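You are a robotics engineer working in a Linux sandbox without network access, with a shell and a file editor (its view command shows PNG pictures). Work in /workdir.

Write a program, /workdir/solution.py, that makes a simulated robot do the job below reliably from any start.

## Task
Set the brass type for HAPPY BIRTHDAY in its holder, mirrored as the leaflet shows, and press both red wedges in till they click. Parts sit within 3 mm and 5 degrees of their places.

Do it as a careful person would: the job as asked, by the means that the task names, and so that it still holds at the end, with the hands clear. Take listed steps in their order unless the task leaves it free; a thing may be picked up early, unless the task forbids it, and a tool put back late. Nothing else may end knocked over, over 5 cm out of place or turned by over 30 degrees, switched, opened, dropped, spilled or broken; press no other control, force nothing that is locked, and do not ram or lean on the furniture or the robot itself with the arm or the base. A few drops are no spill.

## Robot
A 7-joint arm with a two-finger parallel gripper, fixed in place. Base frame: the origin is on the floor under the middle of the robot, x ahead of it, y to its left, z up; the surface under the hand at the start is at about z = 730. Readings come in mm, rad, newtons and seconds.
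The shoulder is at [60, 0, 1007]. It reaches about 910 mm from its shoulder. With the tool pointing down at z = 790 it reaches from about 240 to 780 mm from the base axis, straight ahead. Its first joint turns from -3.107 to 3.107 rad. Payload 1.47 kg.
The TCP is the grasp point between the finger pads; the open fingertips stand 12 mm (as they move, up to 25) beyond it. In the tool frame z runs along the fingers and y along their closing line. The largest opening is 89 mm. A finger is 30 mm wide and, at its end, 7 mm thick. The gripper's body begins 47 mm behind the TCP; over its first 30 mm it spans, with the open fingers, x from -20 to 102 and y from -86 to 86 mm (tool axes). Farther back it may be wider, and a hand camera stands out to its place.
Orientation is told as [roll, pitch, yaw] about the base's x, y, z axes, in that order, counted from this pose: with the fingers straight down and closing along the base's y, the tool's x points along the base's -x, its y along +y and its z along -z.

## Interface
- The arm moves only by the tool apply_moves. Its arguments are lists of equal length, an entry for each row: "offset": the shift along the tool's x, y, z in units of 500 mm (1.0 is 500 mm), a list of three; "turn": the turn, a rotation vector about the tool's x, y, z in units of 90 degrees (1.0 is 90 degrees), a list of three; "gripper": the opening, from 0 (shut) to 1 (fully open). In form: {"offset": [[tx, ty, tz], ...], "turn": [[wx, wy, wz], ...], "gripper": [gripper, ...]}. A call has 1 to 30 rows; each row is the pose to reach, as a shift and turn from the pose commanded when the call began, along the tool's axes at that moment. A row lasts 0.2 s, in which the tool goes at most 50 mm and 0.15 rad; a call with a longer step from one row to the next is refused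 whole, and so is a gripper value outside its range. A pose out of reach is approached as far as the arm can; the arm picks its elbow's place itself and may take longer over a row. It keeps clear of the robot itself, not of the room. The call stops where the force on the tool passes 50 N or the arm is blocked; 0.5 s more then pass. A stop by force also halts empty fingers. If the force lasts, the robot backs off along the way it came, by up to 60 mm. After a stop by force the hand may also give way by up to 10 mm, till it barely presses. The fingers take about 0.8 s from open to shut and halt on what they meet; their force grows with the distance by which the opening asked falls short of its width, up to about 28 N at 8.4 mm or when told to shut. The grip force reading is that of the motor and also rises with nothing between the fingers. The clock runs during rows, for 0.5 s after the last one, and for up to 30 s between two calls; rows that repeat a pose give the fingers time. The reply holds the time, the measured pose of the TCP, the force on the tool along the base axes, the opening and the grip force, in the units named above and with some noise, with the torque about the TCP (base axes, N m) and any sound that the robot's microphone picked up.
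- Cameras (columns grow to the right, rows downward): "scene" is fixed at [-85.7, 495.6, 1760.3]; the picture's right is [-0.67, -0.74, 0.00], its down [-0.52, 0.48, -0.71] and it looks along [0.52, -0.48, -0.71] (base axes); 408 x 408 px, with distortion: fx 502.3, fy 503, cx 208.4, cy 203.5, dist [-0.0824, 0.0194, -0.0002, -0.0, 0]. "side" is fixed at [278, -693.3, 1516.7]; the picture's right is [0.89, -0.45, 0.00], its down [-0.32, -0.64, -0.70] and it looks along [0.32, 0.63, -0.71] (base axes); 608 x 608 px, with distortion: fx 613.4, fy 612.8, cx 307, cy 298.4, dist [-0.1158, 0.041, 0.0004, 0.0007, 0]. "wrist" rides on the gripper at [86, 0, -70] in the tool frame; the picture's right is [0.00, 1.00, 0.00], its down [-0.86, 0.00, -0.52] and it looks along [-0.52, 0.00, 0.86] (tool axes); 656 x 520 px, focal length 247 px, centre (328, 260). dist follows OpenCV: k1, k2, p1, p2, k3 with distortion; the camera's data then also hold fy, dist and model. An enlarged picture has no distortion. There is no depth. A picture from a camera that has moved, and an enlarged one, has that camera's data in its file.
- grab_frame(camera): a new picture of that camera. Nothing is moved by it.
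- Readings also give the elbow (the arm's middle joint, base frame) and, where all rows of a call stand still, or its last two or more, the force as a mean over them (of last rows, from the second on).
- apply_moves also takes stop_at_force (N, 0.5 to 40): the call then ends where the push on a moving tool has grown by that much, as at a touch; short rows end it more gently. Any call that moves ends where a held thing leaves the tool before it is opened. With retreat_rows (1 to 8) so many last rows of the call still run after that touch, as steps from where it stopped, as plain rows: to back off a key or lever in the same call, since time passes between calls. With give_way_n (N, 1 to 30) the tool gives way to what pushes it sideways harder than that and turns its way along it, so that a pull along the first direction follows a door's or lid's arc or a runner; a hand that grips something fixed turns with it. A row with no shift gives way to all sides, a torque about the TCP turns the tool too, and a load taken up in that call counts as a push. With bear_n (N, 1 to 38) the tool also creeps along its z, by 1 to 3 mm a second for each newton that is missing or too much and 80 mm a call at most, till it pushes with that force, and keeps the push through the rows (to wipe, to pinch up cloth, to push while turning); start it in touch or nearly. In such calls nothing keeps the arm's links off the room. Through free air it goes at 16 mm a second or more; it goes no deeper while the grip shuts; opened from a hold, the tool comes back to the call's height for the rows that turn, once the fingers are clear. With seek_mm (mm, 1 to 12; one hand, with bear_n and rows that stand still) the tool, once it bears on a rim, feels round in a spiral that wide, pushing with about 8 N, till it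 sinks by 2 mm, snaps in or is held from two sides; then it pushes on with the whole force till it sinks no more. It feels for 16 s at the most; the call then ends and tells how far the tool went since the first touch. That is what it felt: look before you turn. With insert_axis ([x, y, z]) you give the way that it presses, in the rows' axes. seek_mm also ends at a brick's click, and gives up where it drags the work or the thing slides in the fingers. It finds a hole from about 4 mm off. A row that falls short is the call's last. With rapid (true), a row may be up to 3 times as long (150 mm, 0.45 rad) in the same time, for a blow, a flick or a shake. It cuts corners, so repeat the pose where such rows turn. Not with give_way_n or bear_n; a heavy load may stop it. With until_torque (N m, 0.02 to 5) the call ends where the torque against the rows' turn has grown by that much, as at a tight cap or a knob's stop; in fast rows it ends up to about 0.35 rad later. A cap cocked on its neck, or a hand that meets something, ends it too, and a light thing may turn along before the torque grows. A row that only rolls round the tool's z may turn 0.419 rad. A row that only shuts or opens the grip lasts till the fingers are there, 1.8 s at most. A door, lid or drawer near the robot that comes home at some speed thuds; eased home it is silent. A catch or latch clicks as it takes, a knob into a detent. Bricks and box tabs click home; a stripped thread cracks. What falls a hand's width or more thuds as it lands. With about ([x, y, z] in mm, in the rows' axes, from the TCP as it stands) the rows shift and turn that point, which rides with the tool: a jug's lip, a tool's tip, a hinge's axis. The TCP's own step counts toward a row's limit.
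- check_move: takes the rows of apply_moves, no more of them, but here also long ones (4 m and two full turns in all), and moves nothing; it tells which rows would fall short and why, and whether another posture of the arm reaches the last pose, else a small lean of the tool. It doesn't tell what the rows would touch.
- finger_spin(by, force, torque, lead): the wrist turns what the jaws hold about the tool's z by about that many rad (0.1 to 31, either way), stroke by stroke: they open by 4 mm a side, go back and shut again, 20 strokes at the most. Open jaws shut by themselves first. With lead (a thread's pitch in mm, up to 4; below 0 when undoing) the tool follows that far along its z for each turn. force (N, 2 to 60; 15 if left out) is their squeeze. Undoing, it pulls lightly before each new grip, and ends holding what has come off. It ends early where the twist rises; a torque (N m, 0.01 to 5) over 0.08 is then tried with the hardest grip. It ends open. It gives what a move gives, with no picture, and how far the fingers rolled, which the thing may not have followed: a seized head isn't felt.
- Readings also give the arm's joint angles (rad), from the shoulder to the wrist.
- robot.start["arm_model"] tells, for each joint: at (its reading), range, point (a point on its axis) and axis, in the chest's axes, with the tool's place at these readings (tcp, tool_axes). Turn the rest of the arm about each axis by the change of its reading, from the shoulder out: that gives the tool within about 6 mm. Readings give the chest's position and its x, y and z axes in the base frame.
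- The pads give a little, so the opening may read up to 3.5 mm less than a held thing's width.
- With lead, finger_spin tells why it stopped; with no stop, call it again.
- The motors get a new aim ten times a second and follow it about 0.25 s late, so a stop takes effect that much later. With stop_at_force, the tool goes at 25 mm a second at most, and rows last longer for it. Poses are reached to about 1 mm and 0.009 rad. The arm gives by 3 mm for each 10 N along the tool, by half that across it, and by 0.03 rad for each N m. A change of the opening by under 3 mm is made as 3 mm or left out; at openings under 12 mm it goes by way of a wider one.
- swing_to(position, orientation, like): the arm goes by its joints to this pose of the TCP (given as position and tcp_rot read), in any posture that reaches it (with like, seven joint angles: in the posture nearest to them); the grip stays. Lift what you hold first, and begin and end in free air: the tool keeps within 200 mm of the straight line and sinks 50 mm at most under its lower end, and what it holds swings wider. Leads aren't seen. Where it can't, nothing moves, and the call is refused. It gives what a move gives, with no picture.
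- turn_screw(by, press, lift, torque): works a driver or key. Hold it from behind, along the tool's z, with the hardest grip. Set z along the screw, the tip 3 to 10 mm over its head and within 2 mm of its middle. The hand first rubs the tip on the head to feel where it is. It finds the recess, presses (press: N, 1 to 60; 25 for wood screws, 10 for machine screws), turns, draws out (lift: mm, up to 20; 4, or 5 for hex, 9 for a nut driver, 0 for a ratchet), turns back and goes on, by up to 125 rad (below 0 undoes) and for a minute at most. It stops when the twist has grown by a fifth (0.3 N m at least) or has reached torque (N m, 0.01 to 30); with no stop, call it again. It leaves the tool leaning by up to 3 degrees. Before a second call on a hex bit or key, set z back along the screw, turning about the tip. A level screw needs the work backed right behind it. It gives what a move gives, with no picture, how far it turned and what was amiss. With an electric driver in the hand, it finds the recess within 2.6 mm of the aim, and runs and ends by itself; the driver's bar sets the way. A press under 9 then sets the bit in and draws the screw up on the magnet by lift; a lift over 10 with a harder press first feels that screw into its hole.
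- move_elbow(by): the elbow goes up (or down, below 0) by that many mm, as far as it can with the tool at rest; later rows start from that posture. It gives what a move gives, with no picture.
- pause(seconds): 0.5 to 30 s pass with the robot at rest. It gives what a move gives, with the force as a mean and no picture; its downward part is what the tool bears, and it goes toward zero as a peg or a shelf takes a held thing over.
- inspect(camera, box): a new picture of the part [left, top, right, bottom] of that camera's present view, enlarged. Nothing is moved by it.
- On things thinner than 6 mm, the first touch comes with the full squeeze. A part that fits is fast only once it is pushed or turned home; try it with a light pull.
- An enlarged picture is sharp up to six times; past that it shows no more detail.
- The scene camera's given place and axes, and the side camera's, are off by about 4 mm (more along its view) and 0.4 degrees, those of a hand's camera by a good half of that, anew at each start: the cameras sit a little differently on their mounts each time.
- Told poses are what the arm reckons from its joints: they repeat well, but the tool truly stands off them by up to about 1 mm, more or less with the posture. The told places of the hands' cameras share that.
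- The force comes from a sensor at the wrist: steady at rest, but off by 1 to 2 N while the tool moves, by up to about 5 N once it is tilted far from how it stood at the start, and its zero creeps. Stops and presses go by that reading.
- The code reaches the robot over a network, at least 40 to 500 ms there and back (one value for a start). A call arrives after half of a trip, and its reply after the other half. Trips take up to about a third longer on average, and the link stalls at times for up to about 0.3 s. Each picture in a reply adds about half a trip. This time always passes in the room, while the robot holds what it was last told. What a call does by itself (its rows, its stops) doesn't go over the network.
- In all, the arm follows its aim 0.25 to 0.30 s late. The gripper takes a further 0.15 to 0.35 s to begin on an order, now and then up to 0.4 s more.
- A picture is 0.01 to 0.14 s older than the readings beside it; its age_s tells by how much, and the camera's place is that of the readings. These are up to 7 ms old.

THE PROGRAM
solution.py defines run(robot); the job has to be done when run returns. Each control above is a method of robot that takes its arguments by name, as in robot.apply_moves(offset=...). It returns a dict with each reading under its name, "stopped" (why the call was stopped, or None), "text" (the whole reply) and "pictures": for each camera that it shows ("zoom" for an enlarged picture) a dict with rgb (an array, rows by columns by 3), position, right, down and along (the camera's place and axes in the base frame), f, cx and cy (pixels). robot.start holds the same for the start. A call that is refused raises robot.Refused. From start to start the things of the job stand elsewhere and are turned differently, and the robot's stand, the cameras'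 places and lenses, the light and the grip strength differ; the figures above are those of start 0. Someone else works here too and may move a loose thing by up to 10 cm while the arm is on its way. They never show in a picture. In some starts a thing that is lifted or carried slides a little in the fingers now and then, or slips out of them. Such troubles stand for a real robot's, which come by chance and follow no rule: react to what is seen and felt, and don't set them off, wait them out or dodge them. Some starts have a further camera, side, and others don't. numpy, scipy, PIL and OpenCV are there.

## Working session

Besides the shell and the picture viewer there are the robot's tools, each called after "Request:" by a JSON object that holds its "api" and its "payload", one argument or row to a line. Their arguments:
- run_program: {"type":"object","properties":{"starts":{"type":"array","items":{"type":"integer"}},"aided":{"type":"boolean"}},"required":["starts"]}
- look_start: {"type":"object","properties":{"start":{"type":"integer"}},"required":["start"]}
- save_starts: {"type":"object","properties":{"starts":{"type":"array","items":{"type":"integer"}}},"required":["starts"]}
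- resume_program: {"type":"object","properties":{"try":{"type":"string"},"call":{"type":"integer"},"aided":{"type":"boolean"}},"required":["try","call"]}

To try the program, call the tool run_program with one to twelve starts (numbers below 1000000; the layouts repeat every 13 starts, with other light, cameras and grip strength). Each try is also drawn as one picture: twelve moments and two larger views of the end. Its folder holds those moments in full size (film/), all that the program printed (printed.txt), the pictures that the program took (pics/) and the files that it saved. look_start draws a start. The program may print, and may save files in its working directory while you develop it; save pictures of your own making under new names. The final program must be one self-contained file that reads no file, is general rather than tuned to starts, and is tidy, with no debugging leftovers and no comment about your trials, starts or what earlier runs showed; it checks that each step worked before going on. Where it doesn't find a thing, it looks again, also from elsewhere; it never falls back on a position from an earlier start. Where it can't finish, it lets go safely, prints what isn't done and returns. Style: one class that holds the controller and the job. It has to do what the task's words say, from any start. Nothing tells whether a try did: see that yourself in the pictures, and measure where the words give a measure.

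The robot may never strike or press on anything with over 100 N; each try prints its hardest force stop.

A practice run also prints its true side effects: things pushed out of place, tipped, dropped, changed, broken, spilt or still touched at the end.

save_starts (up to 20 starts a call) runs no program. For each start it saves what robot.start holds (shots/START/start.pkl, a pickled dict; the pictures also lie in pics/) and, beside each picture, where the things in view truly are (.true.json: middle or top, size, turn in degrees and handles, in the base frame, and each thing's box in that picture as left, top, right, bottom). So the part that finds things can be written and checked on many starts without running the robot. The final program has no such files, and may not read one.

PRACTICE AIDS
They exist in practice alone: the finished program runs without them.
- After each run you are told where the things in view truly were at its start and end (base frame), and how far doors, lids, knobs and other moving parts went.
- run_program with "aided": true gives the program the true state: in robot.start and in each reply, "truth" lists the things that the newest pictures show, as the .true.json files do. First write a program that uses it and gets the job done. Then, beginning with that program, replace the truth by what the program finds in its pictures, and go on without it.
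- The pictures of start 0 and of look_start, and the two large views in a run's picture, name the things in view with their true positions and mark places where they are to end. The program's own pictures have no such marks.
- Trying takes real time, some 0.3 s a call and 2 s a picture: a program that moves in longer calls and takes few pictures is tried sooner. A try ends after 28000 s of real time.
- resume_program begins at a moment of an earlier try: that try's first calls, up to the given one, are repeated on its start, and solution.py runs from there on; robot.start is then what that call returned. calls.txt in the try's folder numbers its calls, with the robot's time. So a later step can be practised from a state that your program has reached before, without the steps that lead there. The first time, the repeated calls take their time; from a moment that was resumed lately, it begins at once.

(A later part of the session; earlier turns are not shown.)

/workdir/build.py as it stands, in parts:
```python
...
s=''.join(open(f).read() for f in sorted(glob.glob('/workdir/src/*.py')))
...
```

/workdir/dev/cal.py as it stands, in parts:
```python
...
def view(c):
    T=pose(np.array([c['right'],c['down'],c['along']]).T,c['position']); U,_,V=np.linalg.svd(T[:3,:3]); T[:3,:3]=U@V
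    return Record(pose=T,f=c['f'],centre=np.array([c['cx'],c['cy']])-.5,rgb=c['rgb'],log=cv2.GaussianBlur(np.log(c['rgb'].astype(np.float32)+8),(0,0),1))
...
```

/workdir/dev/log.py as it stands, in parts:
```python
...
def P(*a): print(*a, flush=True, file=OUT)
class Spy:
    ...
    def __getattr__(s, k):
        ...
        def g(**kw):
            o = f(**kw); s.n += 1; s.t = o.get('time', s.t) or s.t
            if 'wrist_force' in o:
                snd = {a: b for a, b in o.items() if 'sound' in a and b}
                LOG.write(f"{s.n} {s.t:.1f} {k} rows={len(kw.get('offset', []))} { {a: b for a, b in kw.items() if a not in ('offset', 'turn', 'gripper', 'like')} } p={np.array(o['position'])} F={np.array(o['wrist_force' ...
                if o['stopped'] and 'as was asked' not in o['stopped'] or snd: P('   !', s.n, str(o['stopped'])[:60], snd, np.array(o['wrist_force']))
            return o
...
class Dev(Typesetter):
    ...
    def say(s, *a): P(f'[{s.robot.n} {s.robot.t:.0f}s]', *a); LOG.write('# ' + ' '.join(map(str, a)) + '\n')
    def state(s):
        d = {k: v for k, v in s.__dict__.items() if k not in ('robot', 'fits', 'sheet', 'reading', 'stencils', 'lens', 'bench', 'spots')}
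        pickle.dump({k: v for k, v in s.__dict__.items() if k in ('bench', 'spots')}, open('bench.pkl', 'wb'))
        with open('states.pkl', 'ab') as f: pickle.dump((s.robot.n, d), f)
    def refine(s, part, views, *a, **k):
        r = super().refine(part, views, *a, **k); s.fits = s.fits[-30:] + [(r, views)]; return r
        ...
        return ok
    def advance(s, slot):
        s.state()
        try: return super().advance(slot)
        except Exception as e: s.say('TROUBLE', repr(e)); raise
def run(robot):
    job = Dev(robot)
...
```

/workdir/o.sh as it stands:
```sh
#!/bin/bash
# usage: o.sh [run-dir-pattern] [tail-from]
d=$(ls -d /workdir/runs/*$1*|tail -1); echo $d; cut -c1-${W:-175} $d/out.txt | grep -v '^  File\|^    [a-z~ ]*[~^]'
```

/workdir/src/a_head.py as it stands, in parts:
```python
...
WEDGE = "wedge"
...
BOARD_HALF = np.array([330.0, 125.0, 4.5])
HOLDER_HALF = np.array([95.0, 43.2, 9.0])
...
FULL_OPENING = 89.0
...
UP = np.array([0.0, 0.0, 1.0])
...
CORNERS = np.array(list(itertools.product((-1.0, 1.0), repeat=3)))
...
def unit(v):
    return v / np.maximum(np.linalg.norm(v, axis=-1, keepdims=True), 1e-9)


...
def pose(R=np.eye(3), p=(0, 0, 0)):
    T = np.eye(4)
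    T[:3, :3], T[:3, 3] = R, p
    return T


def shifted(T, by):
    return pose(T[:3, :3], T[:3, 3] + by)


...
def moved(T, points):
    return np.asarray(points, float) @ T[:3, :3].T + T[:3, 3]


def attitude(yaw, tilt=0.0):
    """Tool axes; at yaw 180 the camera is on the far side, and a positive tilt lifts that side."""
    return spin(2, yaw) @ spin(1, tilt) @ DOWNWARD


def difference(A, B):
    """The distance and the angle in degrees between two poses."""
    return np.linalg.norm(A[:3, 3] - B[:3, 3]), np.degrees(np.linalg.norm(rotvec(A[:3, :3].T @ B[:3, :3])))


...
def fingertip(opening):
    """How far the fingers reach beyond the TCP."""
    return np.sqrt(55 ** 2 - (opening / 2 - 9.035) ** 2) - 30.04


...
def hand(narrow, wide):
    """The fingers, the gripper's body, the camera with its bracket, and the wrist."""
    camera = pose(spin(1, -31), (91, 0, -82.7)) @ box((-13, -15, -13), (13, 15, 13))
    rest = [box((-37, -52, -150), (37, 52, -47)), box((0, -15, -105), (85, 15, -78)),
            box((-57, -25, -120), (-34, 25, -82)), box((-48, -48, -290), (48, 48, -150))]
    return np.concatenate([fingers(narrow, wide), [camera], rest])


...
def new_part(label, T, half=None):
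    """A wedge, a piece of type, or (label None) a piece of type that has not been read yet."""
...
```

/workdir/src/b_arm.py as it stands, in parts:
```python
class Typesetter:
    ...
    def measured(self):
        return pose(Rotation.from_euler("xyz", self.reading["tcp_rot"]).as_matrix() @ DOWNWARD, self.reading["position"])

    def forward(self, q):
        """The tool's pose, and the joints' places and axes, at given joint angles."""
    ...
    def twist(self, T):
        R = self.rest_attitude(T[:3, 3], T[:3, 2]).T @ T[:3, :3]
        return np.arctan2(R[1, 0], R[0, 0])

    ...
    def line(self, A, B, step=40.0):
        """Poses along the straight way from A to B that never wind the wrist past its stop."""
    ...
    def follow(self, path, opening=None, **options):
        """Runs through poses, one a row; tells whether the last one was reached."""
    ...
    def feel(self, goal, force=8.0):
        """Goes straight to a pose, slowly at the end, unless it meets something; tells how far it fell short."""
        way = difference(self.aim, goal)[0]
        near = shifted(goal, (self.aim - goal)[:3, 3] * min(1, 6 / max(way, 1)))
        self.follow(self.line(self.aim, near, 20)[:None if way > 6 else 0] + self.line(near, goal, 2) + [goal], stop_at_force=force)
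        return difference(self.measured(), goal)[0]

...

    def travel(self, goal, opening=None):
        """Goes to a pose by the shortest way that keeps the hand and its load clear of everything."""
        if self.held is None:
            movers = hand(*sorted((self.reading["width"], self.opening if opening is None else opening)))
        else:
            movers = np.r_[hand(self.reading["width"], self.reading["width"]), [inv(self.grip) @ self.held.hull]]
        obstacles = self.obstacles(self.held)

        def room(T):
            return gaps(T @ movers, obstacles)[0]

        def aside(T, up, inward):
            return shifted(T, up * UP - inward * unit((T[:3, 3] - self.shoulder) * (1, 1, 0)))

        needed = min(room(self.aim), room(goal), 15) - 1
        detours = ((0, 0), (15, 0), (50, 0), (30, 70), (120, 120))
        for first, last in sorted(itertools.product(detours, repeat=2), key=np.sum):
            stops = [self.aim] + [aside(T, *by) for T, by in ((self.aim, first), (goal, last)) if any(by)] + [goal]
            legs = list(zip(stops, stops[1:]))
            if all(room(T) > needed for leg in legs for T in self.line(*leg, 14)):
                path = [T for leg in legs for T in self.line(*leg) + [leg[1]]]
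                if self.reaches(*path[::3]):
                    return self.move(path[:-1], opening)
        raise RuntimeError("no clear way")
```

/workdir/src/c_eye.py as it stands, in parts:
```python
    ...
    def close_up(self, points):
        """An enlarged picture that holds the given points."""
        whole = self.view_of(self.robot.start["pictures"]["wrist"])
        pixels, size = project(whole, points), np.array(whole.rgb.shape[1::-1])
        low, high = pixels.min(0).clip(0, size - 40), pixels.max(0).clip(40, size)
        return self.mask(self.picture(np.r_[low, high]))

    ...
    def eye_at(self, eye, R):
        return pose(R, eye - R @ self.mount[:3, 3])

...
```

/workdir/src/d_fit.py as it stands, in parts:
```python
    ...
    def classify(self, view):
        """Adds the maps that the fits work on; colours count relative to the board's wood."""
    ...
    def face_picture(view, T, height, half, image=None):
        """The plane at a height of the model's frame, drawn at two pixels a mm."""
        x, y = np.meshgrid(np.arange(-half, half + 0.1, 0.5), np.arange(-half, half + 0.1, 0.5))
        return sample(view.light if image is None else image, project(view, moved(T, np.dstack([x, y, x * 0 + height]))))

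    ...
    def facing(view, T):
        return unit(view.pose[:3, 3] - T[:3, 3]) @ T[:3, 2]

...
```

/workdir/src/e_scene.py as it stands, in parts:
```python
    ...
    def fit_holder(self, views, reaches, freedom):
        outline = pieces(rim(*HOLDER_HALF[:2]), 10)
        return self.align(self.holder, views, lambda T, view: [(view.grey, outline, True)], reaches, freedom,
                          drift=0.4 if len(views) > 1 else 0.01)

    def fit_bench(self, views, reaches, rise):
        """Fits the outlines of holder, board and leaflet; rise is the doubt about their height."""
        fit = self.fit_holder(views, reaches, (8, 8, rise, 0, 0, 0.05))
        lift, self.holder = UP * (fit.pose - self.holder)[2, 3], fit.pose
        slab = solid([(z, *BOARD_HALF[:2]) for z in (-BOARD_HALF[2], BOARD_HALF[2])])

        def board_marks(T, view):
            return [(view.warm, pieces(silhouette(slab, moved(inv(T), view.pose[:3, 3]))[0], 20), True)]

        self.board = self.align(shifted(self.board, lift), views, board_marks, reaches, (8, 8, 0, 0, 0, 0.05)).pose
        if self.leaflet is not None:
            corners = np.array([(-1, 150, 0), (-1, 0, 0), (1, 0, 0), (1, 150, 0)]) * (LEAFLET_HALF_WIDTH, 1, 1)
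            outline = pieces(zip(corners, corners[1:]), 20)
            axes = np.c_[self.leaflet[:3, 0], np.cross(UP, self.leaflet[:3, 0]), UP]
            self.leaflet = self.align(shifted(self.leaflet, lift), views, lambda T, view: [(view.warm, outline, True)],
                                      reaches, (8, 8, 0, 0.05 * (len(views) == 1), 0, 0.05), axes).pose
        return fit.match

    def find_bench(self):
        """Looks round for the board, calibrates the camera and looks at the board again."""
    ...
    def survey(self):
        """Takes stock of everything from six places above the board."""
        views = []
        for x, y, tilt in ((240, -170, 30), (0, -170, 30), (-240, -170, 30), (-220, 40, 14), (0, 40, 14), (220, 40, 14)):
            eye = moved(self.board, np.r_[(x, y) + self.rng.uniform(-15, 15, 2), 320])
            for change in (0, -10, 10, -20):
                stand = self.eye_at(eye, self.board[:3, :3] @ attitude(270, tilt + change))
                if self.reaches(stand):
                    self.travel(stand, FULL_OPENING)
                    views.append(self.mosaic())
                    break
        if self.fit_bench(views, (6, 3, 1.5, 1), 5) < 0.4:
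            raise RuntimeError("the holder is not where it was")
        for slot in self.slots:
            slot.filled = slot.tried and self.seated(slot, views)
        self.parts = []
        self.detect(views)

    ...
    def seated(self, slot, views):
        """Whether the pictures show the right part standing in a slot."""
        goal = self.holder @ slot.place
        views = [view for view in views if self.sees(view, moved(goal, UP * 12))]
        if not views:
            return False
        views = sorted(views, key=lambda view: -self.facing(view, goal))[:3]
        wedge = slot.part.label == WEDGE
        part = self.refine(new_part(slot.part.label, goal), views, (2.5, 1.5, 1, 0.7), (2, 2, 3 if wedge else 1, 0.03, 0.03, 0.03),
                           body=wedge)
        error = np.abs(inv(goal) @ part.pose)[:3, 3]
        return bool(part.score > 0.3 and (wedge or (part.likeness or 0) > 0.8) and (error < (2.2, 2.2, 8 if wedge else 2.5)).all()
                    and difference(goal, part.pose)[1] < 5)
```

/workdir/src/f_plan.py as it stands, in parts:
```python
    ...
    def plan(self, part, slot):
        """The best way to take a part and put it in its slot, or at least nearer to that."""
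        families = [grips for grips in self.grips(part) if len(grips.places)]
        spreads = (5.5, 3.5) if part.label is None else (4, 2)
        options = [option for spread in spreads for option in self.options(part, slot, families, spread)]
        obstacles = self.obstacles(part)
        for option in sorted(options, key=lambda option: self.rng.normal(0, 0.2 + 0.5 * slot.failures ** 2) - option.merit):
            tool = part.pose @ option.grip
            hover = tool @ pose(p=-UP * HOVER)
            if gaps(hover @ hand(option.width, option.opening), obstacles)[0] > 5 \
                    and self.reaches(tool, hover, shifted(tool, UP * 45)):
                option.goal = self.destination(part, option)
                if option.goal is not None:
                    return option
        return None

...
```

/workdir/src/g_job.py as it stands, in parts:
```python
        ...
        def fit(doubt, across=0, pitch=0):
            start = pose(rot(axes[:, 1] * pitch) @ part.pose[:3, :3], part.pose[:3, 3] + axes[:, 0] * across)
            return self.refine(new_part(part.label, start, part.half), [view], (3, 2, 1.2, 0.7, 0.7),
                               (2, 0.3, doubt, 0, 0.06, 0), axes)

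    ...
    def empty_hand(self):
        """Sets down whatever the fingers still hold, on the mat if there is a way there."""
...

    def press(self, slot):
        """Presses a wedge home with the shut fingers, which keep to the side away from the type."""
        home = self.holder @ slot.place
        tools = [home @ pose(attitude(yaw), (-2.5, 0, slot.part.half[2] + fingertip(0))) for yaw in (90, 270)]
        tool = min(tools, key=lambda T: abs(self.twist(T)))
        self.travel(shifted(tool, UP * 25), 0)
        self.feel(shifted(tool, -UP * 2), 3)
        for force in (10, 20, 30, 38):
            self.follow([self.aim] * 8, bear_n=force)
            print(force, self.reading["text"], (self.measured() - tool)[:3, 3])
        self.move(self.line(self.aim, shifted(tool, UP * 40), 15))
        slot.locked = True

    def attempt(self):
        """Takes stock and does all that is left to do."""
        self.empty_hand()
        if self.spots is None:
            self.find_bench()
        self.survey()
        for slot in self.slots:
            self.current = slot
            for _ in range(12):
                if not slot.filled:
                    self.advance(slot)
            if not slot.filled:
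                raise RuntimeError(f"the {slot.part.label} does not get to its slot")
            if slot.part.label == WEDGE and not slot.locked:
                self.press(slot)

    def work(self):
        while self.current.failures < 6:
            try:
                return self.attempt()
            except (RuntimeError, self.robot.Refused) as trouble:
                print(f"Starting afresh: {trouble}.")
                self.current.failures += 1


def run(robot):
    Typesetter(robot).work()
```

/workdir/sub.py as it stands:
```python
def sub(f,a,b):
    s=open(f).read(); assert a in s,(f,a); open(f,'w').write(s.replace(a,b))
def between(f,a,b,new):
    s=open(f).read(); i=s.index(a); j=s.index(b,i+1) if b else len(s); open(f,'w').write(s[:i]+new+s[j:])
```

Request:
{"api": "run_program", "payload": {
  "starts": [9]
}}

```text
start 9: the program ran to its end; ended at 821 s after 602 calls; force stops 0; side effects: none; picture: runs/023_start9/film.png
truly, at the start (base frame, mm): star type middle [718.0, -208.0, 751.0], turned 46.0 degrees; letter h type middle [628.0, 327.0, 751.0], turned 171.0 degrees; letter a type middle [561.0, -268.0, 751.0], turned -41.0 degrees; letter p type middle [678.0, -90.0, 751.0], turned 25.0 degrees; letter p type middle [498.0, 124.0, 751.0], turned 48.0 degrees; letter y type middle [620.0, 371.0, 751.0], turned -1.0 degrees; star type middle [510.0, -201.0, 751.0], turned 50.0 degrees; letter b type middle [569.0, 206.0, 751.0], turned 178.0 degrees; letter i type middle [660.0, -166.0, 751.0], turned -25.0 degrees; letter r type middle [510.0, -98.0, 751.0], turned 11.0 degrees; letter t type middle [732.0, 213.0, 751.0], turned -26.0 degrees; letter h type middle [509.0, 58.0, 751.0], turned -57.0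 degrees; letter d type middle [739.0, 271.0, 751.0], turned -173.0 degrees; letter a type middle [713.0, -136.0, 751.0], turned -146.0 degrees; letter y type middle [585.0, -142.0, 751.0], turned 0.0 degrees; locking wedge middle [657.0, 160.0, 746.0], turned -93.0 degrees
truly, at the end (base frame, mm): star type middle [613.0, 100.0, 759.0], turned -91.0 degrees; letter h type middle [611.0, -4.0, 759.0], turned -91.0 degrees; letter a type middle [568.0, 83.0, 759.0], turned -91.0 degrees; letter p type middle [612.0, 38.0, 759.0], turned -91.0 degrees; letter p type middle [612.0, 56.0, 759.0], turned -91.0 degrees; letter y type middle [569.0, 104.0, 759.0], turned -91.0 degrees; star type middle [611.0, -28.0, 759.0], turned 89.0 degrees; letter b type middle [566.0, -30.0, 759.0], turned -91.0 degrees; letter i type middle [567.0, -15.0, 759.0], turned 89.0 degrees; letter r type middle [567.0, 1.0, 759.0], turned -91.0 degrees; letter t type middle [567.0, 21.0, 759.0], turned -91.0 degrees; letter h type middle [568.0, 41.0, 759.0], turned -91.0 degrees; letter d type middle [568.0, 62.0, 759.0], turned -91.0 degrees; letter a type middle [611.0, 18.0, 759.0], turned -91.0 degrees; letter y type middle [613.0, 76.0, 759.0], turned -91.0 degrees; locking wedge middle [614.0, 122.0, 757.0], turned -91.0 degrees
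7, 3.135]
wrist_force: [-13.2, 1.0, 38.7]
mean force: [-12.7, 1.04, 37.04]
ft_torque: [0.13, 0.55, 0.01]
width: 0.0
grasp_force: 21.9
joint angles: [-1.918, -1.41, 1.623, 1.724, 1.421, 1.491, -0.485]
elbow: [208.0, 255.2, 1051.1]
joints allow a turn about the tool's z of: [3.491, -2.618]
chest position: [-0.9, -0.2, 1007.0]
chest axes: [[1.0, 0.0, 0.0011], [0.0, 1.0, 0.0001], [-0.0011, -0.0001, 1.0]] [2.05 0.38 0.13]
Starting afresh: the arm stopped on its way (None).
10 time: 812.3
position: [612.7, 123.8, 791.4]
tcp_rot: [0.003, 0.002, 3.128]
wrist_force: [-3.8, -0.4, 9.0]
mean force: [-4.1, -0.4, 9.19]
ft_torque: [0.08, 0.14, 0.01]
width: 0.0
grasp_force: 22.2
joint angles: [-1.915, -1.415, 1.616, 1.726, 1.421, 1.499, -0.478]
elbow: [207.0, 255.0, 1050.1]
joints allow a turn about the tool's z of: [3.491, -2.618]
chest position: [-0.3, -0.1, 1006.7]
chest axes: [[1.0, 0.0, 0.0002], [0.0, 1.0, 0.0], [-0.0002, 0.0, 1.0]] [0.1  0.3  0.34]
20 time: 814.7
position: [613.0, 123.7, 791.3]
tcp_rot: [0.003, 0.004, 3.128]
wrist_force: [-8.4, -0.2, 19.8]
mean force: [-8.08, 0.08, 18.65]
ft_torque: [0.11, 0.27, 0.04]
width: 0.0
grasp_force: 21.5
joint angles: [-1.918, -1.415, 1.618, 1.724, 1.421, 1.497, -0.478]
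elbow: [208.2, 255.1, 1049.9]
joints allow a turn about the tool's z of: [3.491, -2.618]
chest position: [-0.6, -0.2, 1006.7]
chest axes: [[1.0, 0.0, 0.0006], [0.0, 1.0, 0.0001], [-0.0006, -0.0001, 1.0]] [0.4  0.2  0.24]
30 time: 817.0
position: [613.0, 123.4, 791.4]
tcp_rot: [0.003, 0.005, 3.128]
wrist_force: [-11.8, -0.3, 31.0]
mean force: [-11.55, -0.25, 28.75]
ft_torque: [0.08, 0.44, 0.04]
width: 0.0
grasp_force: 21.9
joint angles: [-1.918, -1.415, 1.62, 1.724, 1.422, 1.494, -0.478]
elbow: [208.2, 255.1, 1049.9]
joints allow a turn about the tool's z of: [3.491, -2.618]
chest position: [-0.8, -0.3, 1006.9]
chest axes: [[1.0, 0.0, 0.0009], [0.0, 1.0, 0.0001], [-0.0009, -0.0001, 1.0]] [ 0.4  -0.1   0.34]
38 time: 819.4
position: [613.5, 123.1, 791.3]
tcp_rot: [0.003, 0.005, 3.128]
wrist_force: [-14.0, -0.1, 37.2]
mean force: [-14.5, 0.01, 36.85]
ft_torque: [0.12, 0.54, 0.05]
width: 0.0
grasp_force: 22.2
joint angles: [-1.92, -1.414, 1.62, 1.723, 1.422, 1.494, -0.478]
elbow: [209.1, 254.0, 1050.1]
joints allow a turn about the tool's z of: [3.491, -2.618]
chest position: [-1.0, -0.3, 1006.9]
chest axes: [[1.0, 0.0, 0.0011], [0.0, 1.0, 0.0001], [-0.0011, -0.0001, 1.0]] [ 0.9  -0.4   0.24]
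Starting afresh: the arm stopped on its way (None).
################.
```

```bash
cd /workdir && ./o.sh | grep -n 'TROUBLE\|survey\|SLID\|!' | cut -c1-150; ./o.sh | awk '/plan wedge/{f=1} f' | head -40; grep -n -i 'click\|sound' runs/023_start9/printed.txt runs/023_start9/moves.txt | head
```

```text
5:[46 34s] survey 19 holder [584.82  44.3  757.12] -1.5696 board [619.97  44.58 734.62] leaf (array([781.57,  25.14, 730.12]), array([ 0.43, -0.  ,  0
10:   ! 52 stopped in row 4: the held thing left the tool; the commande {} [ 0.  -0.4  0.1]
11:[52 56s] TROUBLE RuntimeError('the arm stopped on its way (stopped in row 4: the held thing left the tool; the commanded pose is now the measured o
12:[91 82s] survey 19 holder [585.24  43.93 756.97] -1.5697 board [620.21  44.37 734.47] leaf (array([781.56,  24.97, 729.97]), array([ 0.43, -0.  ,  
89:[233 336s] TROUBLE RuntimeError('the fingers did not get hold of a part as planned')
90:[268 360s] survey 10 holder [585.21  44.17 757.05] -1.5698 board [620.54  43.93 734.63] leaf (array([781.73,  25.11, 730.13]), array([ 0.43, -0.  ,
135:   ! 350 stopped in row 4: the held thing left the tool; the commande {} [ 0.  -0.1 -0.1]
136:[350 500s] TROUBLE RuntimeError('the arm stopped on its way (stopped in row 4: the held thing left the tool; the commanded pose is now the measure
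137:[377 523s] survey 5 holder [585.02  44.38 756.98] -1.5691 board [620.49  43.75 733.49] leaf (array([781.56,  25.32, 728.99]), array([ 0.43, -0.  ,
160:[455 640s] survey 3 holder [586.09  44.6  756.79] -1.5728 board [621.09  45.05 732.88] leaf (array([781.63,  25.07, 728.38]), array([ 0.43, -0.  ,
163:[491 680s] survey 3 holder [586.9   44.36 757.02] -1.5758 board [621.51  45.4  733.11] leaf (array([781.54,  26.28, 728.61]), array([ 0.43, -0.  ,
166:[524 720s] survey 3 holder [587.77  44.17 756.85] -1.5797 board [621.85  43.82 732.94] leaf (array([781.75,  25.32, 728.44]), array([ 0.43, -0.  ,
169:[559 761s] survey 3 holder [588.37  44.16 756.96] -1.5838 board [622.23  45.3  733.05] leaf (array([781.62,  25.4 , 728.55]), array([ 0.43, -0.  ,
172:[595 802s] survey 3 holder [589.14  44.13 756.85] -1.5873 board [622.43  43.66 732.94] leaf (array([781.84,  25.1 , 728.44]), array([ 0.43, -0.  ,
[392 552s] plan wedge [657.3 159.5 745.8] up[ 1. -0.  0.] q0.65 L0.00 -> mat[420.  40. 739.] up[0. 0. 1.] merit 97 w25/33 tilt 30/60 tw -1.3/-1.7 g[24.4  0.  17.4] 0.3s
[394 559s]   hover d [-0.42  0.51  0.35] 0.2deg q0.78 L0.00
[396 564s]   feel [-0.14  0.68  0.07] F [-1.9 -0.3  1.3]
[400 572s]   hold  [0.23 0.16 0.2 ] 1.6 q0.83 L0.00 w25.2
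[403 577s]   feel [ 0.15 -0.29  3.98] F [ 2.3  1.1 -2. ]
[405 580s] plan wedge [420.1  39.7 740.8] up[ 0. -0.  1.] q0.65 L0.00 -> SLOT merit 134 w25/33 tilt 0/0 tw -1.6/-1.3 g[-9.9  0.  26.8] 0.2s
[407 583s]   hover d [-0.09  1.06  0.3 ] 0.3deg q0.69 L0.00
[409 588s]   feel [-0.57  0.27 -0.05] F [ 0.1 -0.7  0. ]
[413 594s]   hold  [-0.    0.08 -0.  ] -0.4 q0.79 L0.00 w25.2
[414 594s]   holder [585.36  45.04 757.4 ] [-0.24  0.12 -0.07] m0.93
[416 598s]   feel [0.12 0.9  5.04] F [-0.8 -0.1  0.5]
[419 601s]   seated wedge True [-1.69 -0.07  4.55] [ 0.06 -3.65  0.33] q0.54 L0.00
[421 608s]   feel [ 0.33 -0.17  3.19] F [-0.1 -0.1  0.4]
[455 640s] survey 3 holder [586.09  44.6  756.79] -1.5728 board [621.09  45.05 732.88] leaf (array([781.63,  25.07, 728.38]), array([ 0.43, -0.  ,  0.9 ])) 26s ###############
    w0.64 K0.90 E0.95
[457 648s]   feel [-0.8   0.19  2.7 ] F [-0.4 -0.2  0.2]
[491 680s] survey 3 holder [586.9   44.36 757.02] -1.5758 board [621.51  45.4  733.11] leaf (array([781.54,  26.28, 728.61]), array([ 0.43, -0.  ,  0.9 ])) 24s ###############
    w0.64 K0.91 E0.95
[493 688s]   feel [-0.25  0.3   2.37] F [-0.2 -0.6  0.2]
[524 720s] survey 3 holder [587.77  44.17 756.85] -1.5797 board [621.85  43.82 732.94] leaf (array([781.75,  25.32, 728.44]), array([ 0.43, -0.  ,  0.9 ])) 22s ###############
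    w0.61 K0.90 E0.94
[526 728s]   feel [0.07 0.38 2.44] F [ 0.2 -0.8  0.2]
[559 761s] survey 3 holder [588.37  44.16 756.96] -1.5838 board [622.23  45.3  733.05] leaf (array([781.62,  25.4 , 728.55]), array([ 0.43, -0.  ,  0.9 ])) 23s ###############
    w0.64 K0.91 E0.95
[561 769s]   feel [0.45 0.48 2.33] F [-0.2 -0.9  0.5]
[595 802s] survey 3 holder [589.14  44.13 756.85] -1.5873 board [622.43  43.66 732.94] leaf (array([781.84,  25.1 , 728.44]), array([ 0.43, -0.  ,  0.9 ])) 23s ###############
    w0.64 K0.91 E0.95
[597 810s]   feel [-0.1   0.3   2.44] F [-0.3 -1.   0.5]
[602 821s] end
```

View /workdir/runs/023_start9/film.png

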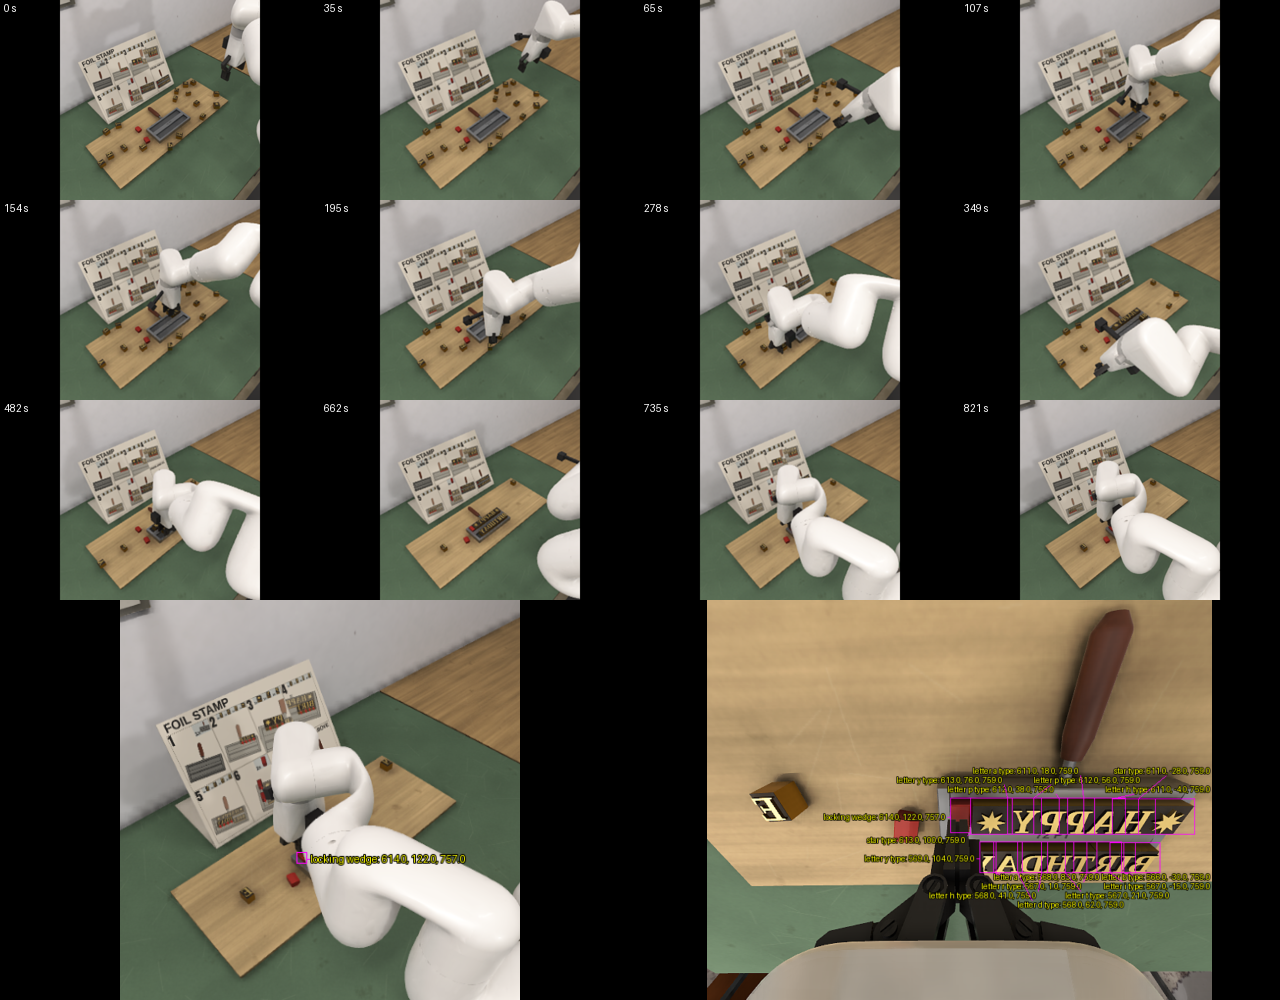

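```bash
cd /workdir && grep -v '^chest\|^elbow\|^joint\|^ft_t\|^width\|^grasp\|^tcp' runs/023_start9/printed.txt | head -32 | cut -c1-200; grep -n '^41[5-9] \|^42[0-9] ' -A1 runs/023_start9/moves.txt | cut -c1-210 | head -40; ./o.sh | sed -n 84,90p
```

```text
Starting afresh: the arm stopped on its way (stopped in row 4: the held thing left the tool; the commanded pose is now the measured one).
Starting afresh: the fingers did not get hold of a part as planned.
Starting afresh: the arm stopped on its way (stopped in row 4: the held thing left the tool; the commanded pose is now the measured one).
10 time: 609.8
position: [608.2, 124.7, 792.5]
wrist_force: [-4.6, 0.0, 9.6]
mean force: [-4.45, 0.19, 9.37]
20 time: 612.2
position: [608.4, 124.9, 791.3]
wrist_force: [-9.6, 0.5, 20.2]
mean force: [-9.31, 0.46, 18.75]
heard: snap [ 0.83  0.13 -0.31]
30 time: 614.6
position: [608.8, 125.0, 791.2]
wrist_force: [-13.4, 1.5, 30.5]
mean force: [-13.09, 1.44, 28.93]
38 time: 616.9
position: [609.2, 125.2, 791.3]
wrist_force: [-16.5, 1.6, 37.6]
mean force: [-16.75, 1.72, 36.98]
Starting afresh: the arm stopped on its way (None).
10 time: 650.2
position: [607.8, 124.5, 791.6]
wrist_force: [-4.3, -0.2, 10.0]
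mean force: [-4.42, 0.02, 9.46]
20 time: 652.6
position: [608.4, 124.4, 791.3]
wrist_force: [-8.4, 0.2, 19.9]
mean force: [-8.35, 0.28, 18.68]
30 time: 655.0
position: [608.9, 124.3, 791.3]
wrist_force: [-10.2, 0.8, 30.3]
654:415 595.4 apply_moves rows=2 {} p=[607.2 132.5 811.3] F=[-0.1 -0.4  0. ] w=25.2 q=[-2.08 -0.8   2.14  1.79  0.79  1.02 -1.83]  
655-      err [-0.38 -0.1   0.24] [0.   0.   0.55]
656:416 597.8 apply_moves rows=6 {'stop_at_force': 4} p=[607.7 133.5 786.1] F=[-0.8 -0.1  0.5] w=25.2 q=[-2.1  -0.84  2.18  1.79  0.83  0.98 -1.85] stopped in row 6: the force on the tool changed by as much as 
657-      err [0. 0. 0.] [0. 0. 0.]
--
659:417 599.4 apply_moves rows=2 {} p=[607.7 133.5 786.1] F=[-0.1 -0.5  0. ] w=31.1 q=[-2.1  -0.84  2.18  1.79  0.83  0.98 -1.85]  
660-      err [0. 0. 0.] [0. 0. 0.]
661:418 601.0 apply_moves rows=4 {} p=[607.4 133.9 840.6] F=[-0.2 -0.6 -0.2] w=31.1 q=[-2.05 -0.76  2.09  1.77  0.75  1.07 -1.81]  
662-      err [-0.3  0.4 -0.5] [ 0.2  0.  -0. ]
--
664:420 605.2 apply_moves rows=15 {} p=[607.2 124.8 816.4] F=[-0.2 -0.3  0. ] w=0.0 q=[-1.97 -0.98  1.91  1.77  1.01  1.18 -0.38]  
665-      err [-0.37  0.03 -0.21] [-0.   -0.2  -0.09]
666:421 607.5 apply_moves rows=6 {'stop_at_force': 3} p=[607.9 124.6 792.8] F=[-0.1 -0.1  0.4] w=0.0 q=[-1.99 -1.01  1.95  1.78  1.04  1.14 -0.39] stopped in row 6: the force on the tool changed by as much as w
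667-      err [0. 0. 0.] [0. 0. 0.]
--
669:422 609.8 apply_moves rows=8 {'bear_n': 10} p=[608.2 124.7 792.5] F=[-4.6  0.   9.6] w=0.0 q=[-1.99 -1.01  1.95  1.77  1.04  1.14 -0.39]  
670-      err [ 0.3  0.1 -0.3] [0.2 0.2 0. ]
671:423 612.2 apply_moves rows=8 {'bear_n': 20} p=[608.4 124.9 791.3] F=[-9.6  0.5 20.2] w=0.0 q=[-1.99 -1.01  1.96  1.77  1.05  1.14 -0.39]  
672-      err [ 0.5  0.3 -1.5] [0.2 0.2 0. ]
673:424 614.6 apply_moves rows=8 {'bear_n': 30} p=[608.8 125.  791.2] F=[-13.4   1.5  30.5] w=0.0 q=[-2.   -1.01  1.96  1.77  1.05  1.14 -0.39]  
674-      err [ 0.9  0.4 -1.6] [0.5 0.  0. ]
675:425 616.9 apply_moves rows=8 {'bear_n': 38} p=[609.2 125.2 791.3] F=[-16.5   1.6  37.6] w=0.0 q=[-2.   -1.02  1.96  1.76  1.05  1.14 -0.39]  
676-      err [ 1.3  0.6 -1.5] [ 0.5  0.2 -0.2]
677:426 618.5 apply_moves rows=4 {} p=[608.4 124.7 808.8] F=[ 0.  -0.5 -0.2] w=0.0 q=[-1.98 -0.99  1.93  1.77  1.02  1.16 -0.38]  
678-      err [0. 0. 0.] [0. 0. 0.]
679:427 621.7 apply_moves rows=12 {} p=[ 418.3 -210.1  947.2] F=[ 0.9 -0.1  0.1] w=88.5 q=[-1.57 -0.62  0.85  2.58  1.13  0.89 -1.44]  
680-      err [-1.31 -0.3  -0.35] [ 0.   -0.04  0.09]
[223 319s]   feel [-0.15  0.45 -0.3 ] F [-0.2  0.2  0. ]
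[226 322s]   seated I True [ 1.01  0.19 -0.37] [-0.02  1.53 -0.06] q0.93 L0.97
[226 322s] plan R [510.3 -98.9 749.3] up[-0. -0.  1.] q0.90 L0.98 -> SLOT merit 143 w25/33 tilt 0/0 tw -0.4/1.6 g[-7.   0.  26.6] 0.4s
[228 326s]   hover d [-0.37  0.49  0.04] 0.3deg q0.91 L0.89
[230 331s]   feel [ 0.04 -0.59 -0.46] F [ 0.  -0.1  0. ]
[233 336s] TROUBLE RuntimeError('the fingers did not get hold of a part as planned')
[268 360s] survey 10 holder [585.21  44.17 757.05] -1.5698 board [620.54  43.93 734.63] leaf (array([781.73,  25.11, 730.13]), array([ 0.43, -0.  ,  0.9 ])) 33s #########.....
```

```bash
cd /workdir && grep -n '^22[7-9] \|^23[0-3] ' runs/023_start9/moves.txt | cut -c1-210; ./o.sh | sed -n 90,97p;  ./o.sh | grep 'seated' | cut -c1-110; ./o.sh | grep 'holder \[' | grep -v survey | cut -c1-100; grep -n 'heard' -B12 runs/023_start9/printed.txt | head -14
```

```text
360:227 326.2 apply_moves rows=13 {} p=[ 503.2 -101.   830.8] F=[0.2 0.  0.1] w=33.6 q=[-2.13 -0.52  1.86  2.24  0.68  0.86 -0.91]  
363:229 327.7 apply_moves rows=2 {} p=[ 503.1 -100.1  815.5] F=[ 0.1 -0.1 -0.1] w=33.6 q=[-2.17 -0.55  1.92  2.24  0.71  0.84 -0.92]  
365:230 330.8 apply_moves rows=7 {'stop_at_force': 8.0} p=[ 503.2 -100.3  775.4] F=[ 0.  -0.1  0. ] w=33.6 q=[-2.28 -0.62  2.05  2.24  0.82  0.77 -0.99]  
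368:231 332.6 apply_moves rows=2 {} p=[ 503.2 -100.3  775.4] F=[ 0.1 -0.1 -0.1] w=0.0 q=[-2.28 -0.62  2.05  2.24  0.82  0.77 -0.99]  
370:232 334.4 apply_moves rows=2 {} p=[ 503.1 -100.3  775.4] F=[0.1 0.  0. ] w=32.9 q=[-2.28 -0.62  2.05  2.24  0.82  0.77 -0.99]  
372:233 335.9 apply_moves rows=4 {} p=[503.2 -99.7 831. ] F=[-0.1 -0.3 -0.1] w=32.9 q=[-2.12 -0.53  1.85  2.24  0.68  0.87 -0.9 ]  
[268 360s] survey 10 holder [585.21  44.17 757.05] -1.5698 board [620.54  43.93 734.63] leaf (array([781.73,  25.11, 730.13]), array([ 0.43, -0.  ,  0.9 ])) 33s #########.....
    w0.66 w0.64 K0.91 Y0.82 A0.88 D0.89 T0.88 E0.94 H0.91 R0.91
[268 360s] plan R [ 534.  -175.5  749.3] up[ 0. -0.  1.] q0.91 L0.96 -> SLOT merit 143 w25/33 tilt 0/0 tw -0.6/1.6 g[-7.   0.  26.6] 0.4s
[270 368s]   hover d [-0.23  1.1   0.06] 0.2deg q0.91 L0.84
[272 373s]   feel [ 0.19 -0.42  0.05] F [ 0.1 -0.4 -0.1]
[276 380s]   hold  [-0.11 -0.   -0.09] -0.3 q0.91 L0.71 w25.2
[277 380s]   holder [585.54  44.77 757.81] [0.13 0.08 0.24] m0.91
[279 385s]   feel [ 0.04 -0.02  2.3 ] F [ 0.1 -0.1 -0.2]
[106 115s]   seated * True [ 0.56  0.08 -0.58] [-0.    1.93  0.02] q0.89 L0.94
[121 140s]   seated H True [ 0.19 -0.03 -0.63] [-0.03  1.02  0.05] q0.94 L0.97
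[136 163s]   seated A True [ 0.85  0.07 -0.24] [-0.26  0.84  0.2 ] q0.95 L0.95
[151 189s]   seated P True [-0.38 -0.34 -0.48] [ 0.01 -0.8   0.21] q0.92 L0.86
[166 217s]   seated P True [-0.49 -0.31 -0.5 ] [ 0.06 -0.99  0.41] q0.93 L0.87
[181 242s]   seated Y True [ 0.5   0.   -0.73] [ 0.01 -1.34  0.17] q0.92 L0.86
[196 269s]   seated * True [ 0.76 -0.14 -0.8 ] [ 0.   -1.67  0.01] q0.90 L0.94
[211 295s]   seated B True [ 1.12  0.   -0.4 ] [0.07 0.8  0.06] q0.92 L0.85
[226 322s]   seated I True [ 1.01  0.19 -0.37] [-0.02  1.53 -0.06] q0.93 L0.97
[283 390s]   seated R True [ 0.25  0.02 -0.85] [ 0.07 -1.3   0.13] q0.93 L0.87
[298 413s]   seated T True [ 0.03 -0.21 -0.67] [ 0.15 -0.78  0.17] q0.90 L0.86
[313 435s]   seated H True [ 0.74  0.17 -0.97] [-0.06 -1.17 -0.07] q0.92 L0.89
[328 461s]   seated D True [ 0.27  0.55 -0.56] [0.13 1.22 0.06] q0.93 L0.95
[343 487s]   seated A True [ 0.77  0.02 -0.74] [ 0.22 -1.22  0.03] q0.93 L0.84
[392 552s]   seated Y True [ 0.25 -0.37 -0.78] [-0.03 -1.45  0.05] q0.92 L0.95
[419 601s]   seated wedge True [-1.69 -0.07  4.55] [ 0.06 -3.65  0.33] q0.54 L0.00
[3 4s]   holder [584.73  45.51 757.  ] [ 0.   -0.    0.14] m0.68
[8 10s]   holder [585.33  44.39 757.  ] [ 0.   -0.   -0.33] m0.48
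[100 105s]   holder [585.29  44.9  757.  ] [ 0.16 -0.    0.23] m0.94
[115 131s]   holder [585.23  44.25 757.17] [0.1  0.01 0.36] m0.97
[130 154s]   holder [585.48  44.94 756.08] [-0.04  0.02 -0.73] m0.91
[145 179s]   holder [584.94  44.4  756.85] [ 0.01 -0.02  0.29] m0.88
[160 208s]   holder [585.14  44.67 756.94] [-0.1   0.02  0.14] m0.84
[175 233s]   holder [585.45  45.55 757.08] [0.19 0.02 0.12] m0.96
[190 260s]   holder [585.09  45.65 756.89] [-0.01 -0.    0.26] m0.95
[205 286s]   holder [584.96  45.65 756.9 ] [0.01 0.   0.68] m0.97
[220 313s]   holder [585.18  45.65 756.89] [-0.   -0.    0.44] m0.98
[277 380s]   holder [585.54  44.77 757.81] [0.13 0.08 0.24] m0.91
[292 404s]   holder [585.11  44.4  757.88] [0.03 0.02 0.01] m0.93
[307 426s]   holder [585.49  45.03 757.76] [0.07 0.01 0.33] m0.92
[322 451s]   holder [585.19  44.99 757.81] [ 0.09 -0.03  0.33] m0.89
[337 477s]   holder [585.31  44.71 758.11] [ 0.02 -0.01  0.31] m0.98
[386 543s]   holder [585.35  44.17 757.82] [ 0.07 -0.02  0.28] m0.98
[414 594s]   holder [585.36  45.04 757.4 ] [-0.24  0.12 -0.07] m0.93
18-position: [608.4, 124.9, 791.3]
19-tcp_rot: [-0.002, 0.0, 3.142]
20-wrist_force: [-9.6, 0.5, 20.2]
21-mean force: [-9.31, 0.46, 18.75]
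22-ft_torque: [0.0, 0.35, -0.02]
23-width: 0.0
24-grasp_force: 21.2
25-joint angles: [-1.991, -1.012, 1.957, 1.77, 1.047, 1.141, -0.391]
26-elbow: [210.0, 216.1, 1145.0]
27-joints allow a turn about the tool's z of: [3.491, -3.142]
28-chest position: [-0.7, -0.2, 1006.9]
29-chest axes: [[1.0, 0.0, 0.0006], [0.0, 1.0, 0.0001], [-0.0006, -0.0001, 1.0]]
30:heard: snap [ 0.83  0.13 -0.31]
```

```bash
cd /workdir && cat > /tmp/e.py <<'EOF'
from sub import *
f='src/g_job.py'
between(f,"    def press(self, slot):","def run(robot)",'''    def press(self, slot):
        """Presses a wedge with the shut fingers, clear of the type, ever harder until it clicks."""
        tools = [self.holder @ slot.place @ pose(attitude(yaw), (-2.5, 0, slot.part.half[2] + fingertip(0))) for yaw in (90, 270)]
        tool = min(tools, key=lambda T: abs(self.twist(T)))
        self.travel(shifted(tool, UP * 25), 0)
        self.feel(shifted(tool, -UP * 2), 3)
        for force in (12, 18, 24, 30, 37):
            if not self.clicked():
                self.follow([self.aim] * 7, bear_n=force)
        slot.locked = self.clicked() and (self.measured() - tool)[2, 3] < 2.5
        self.follow(self.line(self.aim, shifted(self.aim, UP * 50), 15))
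        self.aim = self.measured()
        if not slot.locked:
            raise RuntimeError("a wedge does not click")

    def clicked(self):
        return any(sound in str(self.reading.get("heard")) for sound in ("snap", "click"))

    def check_rows(self):
        """Looks at the finished rows from both sides."""
        views = []
        for aside in (50, -50):
            self.travel(self.eye_at(moved(self.holder, (aside, 20, 230)), self.holder[:3, :3] @ attitude(270, 20)), FULL_OPENING)
            views.append(self.classify(self.close_up(moved(self.holder, CORNERS * (HOLDER_HALF + 12)))))
        self.holder = self.fit_holder(views, (4, 2, 1, 0.7), (2, 2, 1, 0, 0, 0.02)).pose
        if not all(self.seated(slot, views) for slot in self.slots):
            raise RuntimeError("the rows do not look right")

    def attempt(self):
        """Takes stock and does all that is left to do."""
        if self.spots is None:
            self.find_bench()
        self.survey()
        for slot in self.slots:
            self.current = slot
            for _ in range(12):
                if not slot.filled:
                    self.advance(slot)
            if not slot.filled:
                raise RuntimeError(f"the {slot.part.label} does not get to its slot")
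            if slot.part.label == WEDGE and not slot.locked:
                self.press(slot)
        self.check_rows()

    def work(self):
        while self.current.failures < 8:
            try:
                self.empty_hand()
                self.attempt()
                print("Both rows are set and locked.")
                return
            except (RuntimeError, self.robot.Refused) as trouble:
                print(f"Starting afresh: {trouble}.")
                self.current.failures += 1
        self.give_up()

    def give_up(self):
        """Lets go, lifts the hand and tells what is left."""
        try:
            self.empty_hand()
            self.follow(self.line(self.aim, shifted(self.aim, UP * 60)))
        except (RuntimeError, self.robot.Refused) as trouble:
            print(f"The hand could not be cleared: {trouble}.")
        left = [f"set the {slot.part.label}" for slot in self.slots if not slot.filled]
        left += ["press a wedge home" for slot in self.slots if slot.part.label == WEDGE and not slot.locked]
        print("Not done:", ", ".join(left) or "confirm by sight that the rows are right")


''')
sub('src/f_plan.py',"0.2 + 0.5 * slot.failures ** 2)","0.2 + 1.5 * slot.failures)")
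f='src/e_scene.py'
between(f,"        views = sorted(views, key=lambda view: -self.facing(view, goal))[:3]",None,'''        views = sorted(views, key=lambda view: -self.facing(view, goal))[:3]
        if slot.part.label == WEDGE:
            return np.mean([self.face_picture(view, goal, slot.part.half[2] + 1, 3, view.red) for view in views]) > 0.6
        part = self.refine(new_part(slot.part.label, goal), views, (2.5, 1.5, 1, 0.7), (2, 2, 1, 0.03, 0.03, 0.03), body=False)
        distance, angle = difference(goal, part.pose)
        return part.score > 0.3 and (part.likeness or 0) > 0.75 and distance < 3 and angle < 5

''')
sub(f,"""        lift, self.holder = UP * (fit.pose - self.holder)[2, 3], fit.pose
""","""        self.holder = fit.pose
        lift = UP * ((self.holder - self.board)[2, 3] - 2 * HOLDER_HALF[2] - BOARD_HALF[2])
""")
sub(f,"""            slot.filled = slot.tried and self.seated(slot, views)
""","""            slot.filled = slot.tried and self.seated(slot, views)
            slot.locked &= slot.filled
""")
f='src/b_arm.py'
sub(f,"""        if self.held is None:
            movers = hand(""","""        if self.held is None:
            self.lift_elbow()
            movers = hand(""")
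sub(f,"""    def travel(self, goal""","""    def lift_elbow(self):
        \"\"\"Brings the elbow back up when it has swung out to the side.\"\"\"
        wrist = self.forward(np.array(self.reading["joint angles"]))[1][5]
        if abs(unit(np.cross(UP, wrist - self.shoulder)) @ (self.reading["elbow"] - self.shoulder)) > 70:
            self.reading = self.robot.move_elbow(by=300)

    def travel(self, goal""")
sub('dev/log.py',"if 'sound' in a and b}","if a == 'heard' and b}")
sub('dev/log.py',"o['stopped'] or snd: P(","o['stopped'] or snd: P(") if False else None
sub('dev/log.py',"    def advance(s, slot):","""    def press(s, slot):
        s.state()
        try: super().press(slot)
        finally: s.say('press', slot.locked)
    def attempt(s):
        try: return super().attempt()
        except Exception as e: s.say('TROUBLE', repr(e)[:120]); raise
    def advance(s, slot):""")
sub('dev/log.py',"""        try: return super().advance(slot)
        except Exception as e: s.say('TROUBLE', repr(e)); raise
""","""        return super().advance(slot)
""")
EOF
PYTHONPATH=. python /tmp/e.py; python build.py dev/log.py
```

```text
(no output)
```

Request:
{"api": "run_program", "payload": {
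  "starts": [1]
}}

```text
start 1: the program ran to its end; ended at 557 s after 384 calls; force stops 0; side effects: none; picture: runs/024_start1/film.png
truly, at the start (base frame, mm): star type middle [511.0, 50.0, 751.0], turned -55.0 degrees; letter h type middle [502.0, 471.0, 751.0], turned -78.0 degrees; letter a type middle [637.0, -204.0, 741.0], turned -125.0 degrees; letter p type middle [653.0, -33.0, 751.0], turned -137.0 degrees; letter p type middle [473.0, 378.0, 743.0], turned 86.0 degrees; letter y type middle [512.0, 335.0, 751.0], turned -9.0 degrees; star type middle [602.0, -160.0, 751.0], turned 27.0 degrees; letter b type middle [629.0, 315.0, 751.0], turned 43.0 degrees; letter i type middle [612.0, -8.0, 751.0], turned 158.0 degrees; letter r type middle [503.0, 198.0, 751.0], turned -45.0 degrees; letter t type middle [565.0, 341.0, 751.0], turned -3.0 degrees; letter h type middle [560.0, 406.0, 751.0], turned -115.0 degrees; letter d type middle [562.0, 450.0, 751.0], turned 94.0 degrees; letter a type middle [737.0, -4.0, 751.0], turned 42.0 degrees; letter y type middle [738.0, -68.0, 751.0], turned -179.0 degrees; locking wedge middle [737.0, 292.0, 746.0], turned 4.0 degrees
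truly, at the end (base frame, mm): star type middle [607.0, 73.0, 759.0], turned -90.0 degrees; letter h type middle [607.0, 97.0, 759.0], turned -90.0 degrees; letter a type middle [563.0, 183.0, 759.0], turned -90.0 degrees; letter p type middle [607.0, 139.0, 759.0], turned -90.0 degrees; letter p type middle [607.0, 157.0, 759.0], turned -90.0 degrees; letter y type middle [563.0, 204.0, 759.0], turned -90.0 degrees; star type middle [607.0, 201.0, 759.0], turned -90.0 degrees; letter b type middle [563.0, 70.0, 759.0], turned -90.0 degrees; letter i type middle [563.0, 85.0, 759.0], turned 90.0 degrees; letter r type middle [563.0, 101.0, 759.0], turned -90.0 degrees; letter t type middle [563.0, 121.0, 759.0], turned -90.0 degrees; letter h type middle [562.0, 141.0, 759.0], turned -90.0 degrees; letter d type middle [562.0, 162.0, 759.0], turned -90.0 degrees; letter a type middle [607.0, 119.0, 759.0], turned -90.0 degrees; letter y type middle [607.0, 177.0, 759.0], turned -90.0 degrees; locking wedge middle [414.0, 100.0, 737.0], turned 0.0 degrees
Starting afresh: the arm stopped on its way (None).
Starting afresh: a part is not where it was.
Starting afresh: no clear way.
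Starting afresh: no clear way.
Starting afresh: no clear way.
Starting afresh: no clear way.
Starting afresh: no clear way.
Starting afresh: no clear way.
Starting afresh: no clear way.
Not done: set the wedge, set the wedge, press a wedge home, press a wedge home
###############..
```

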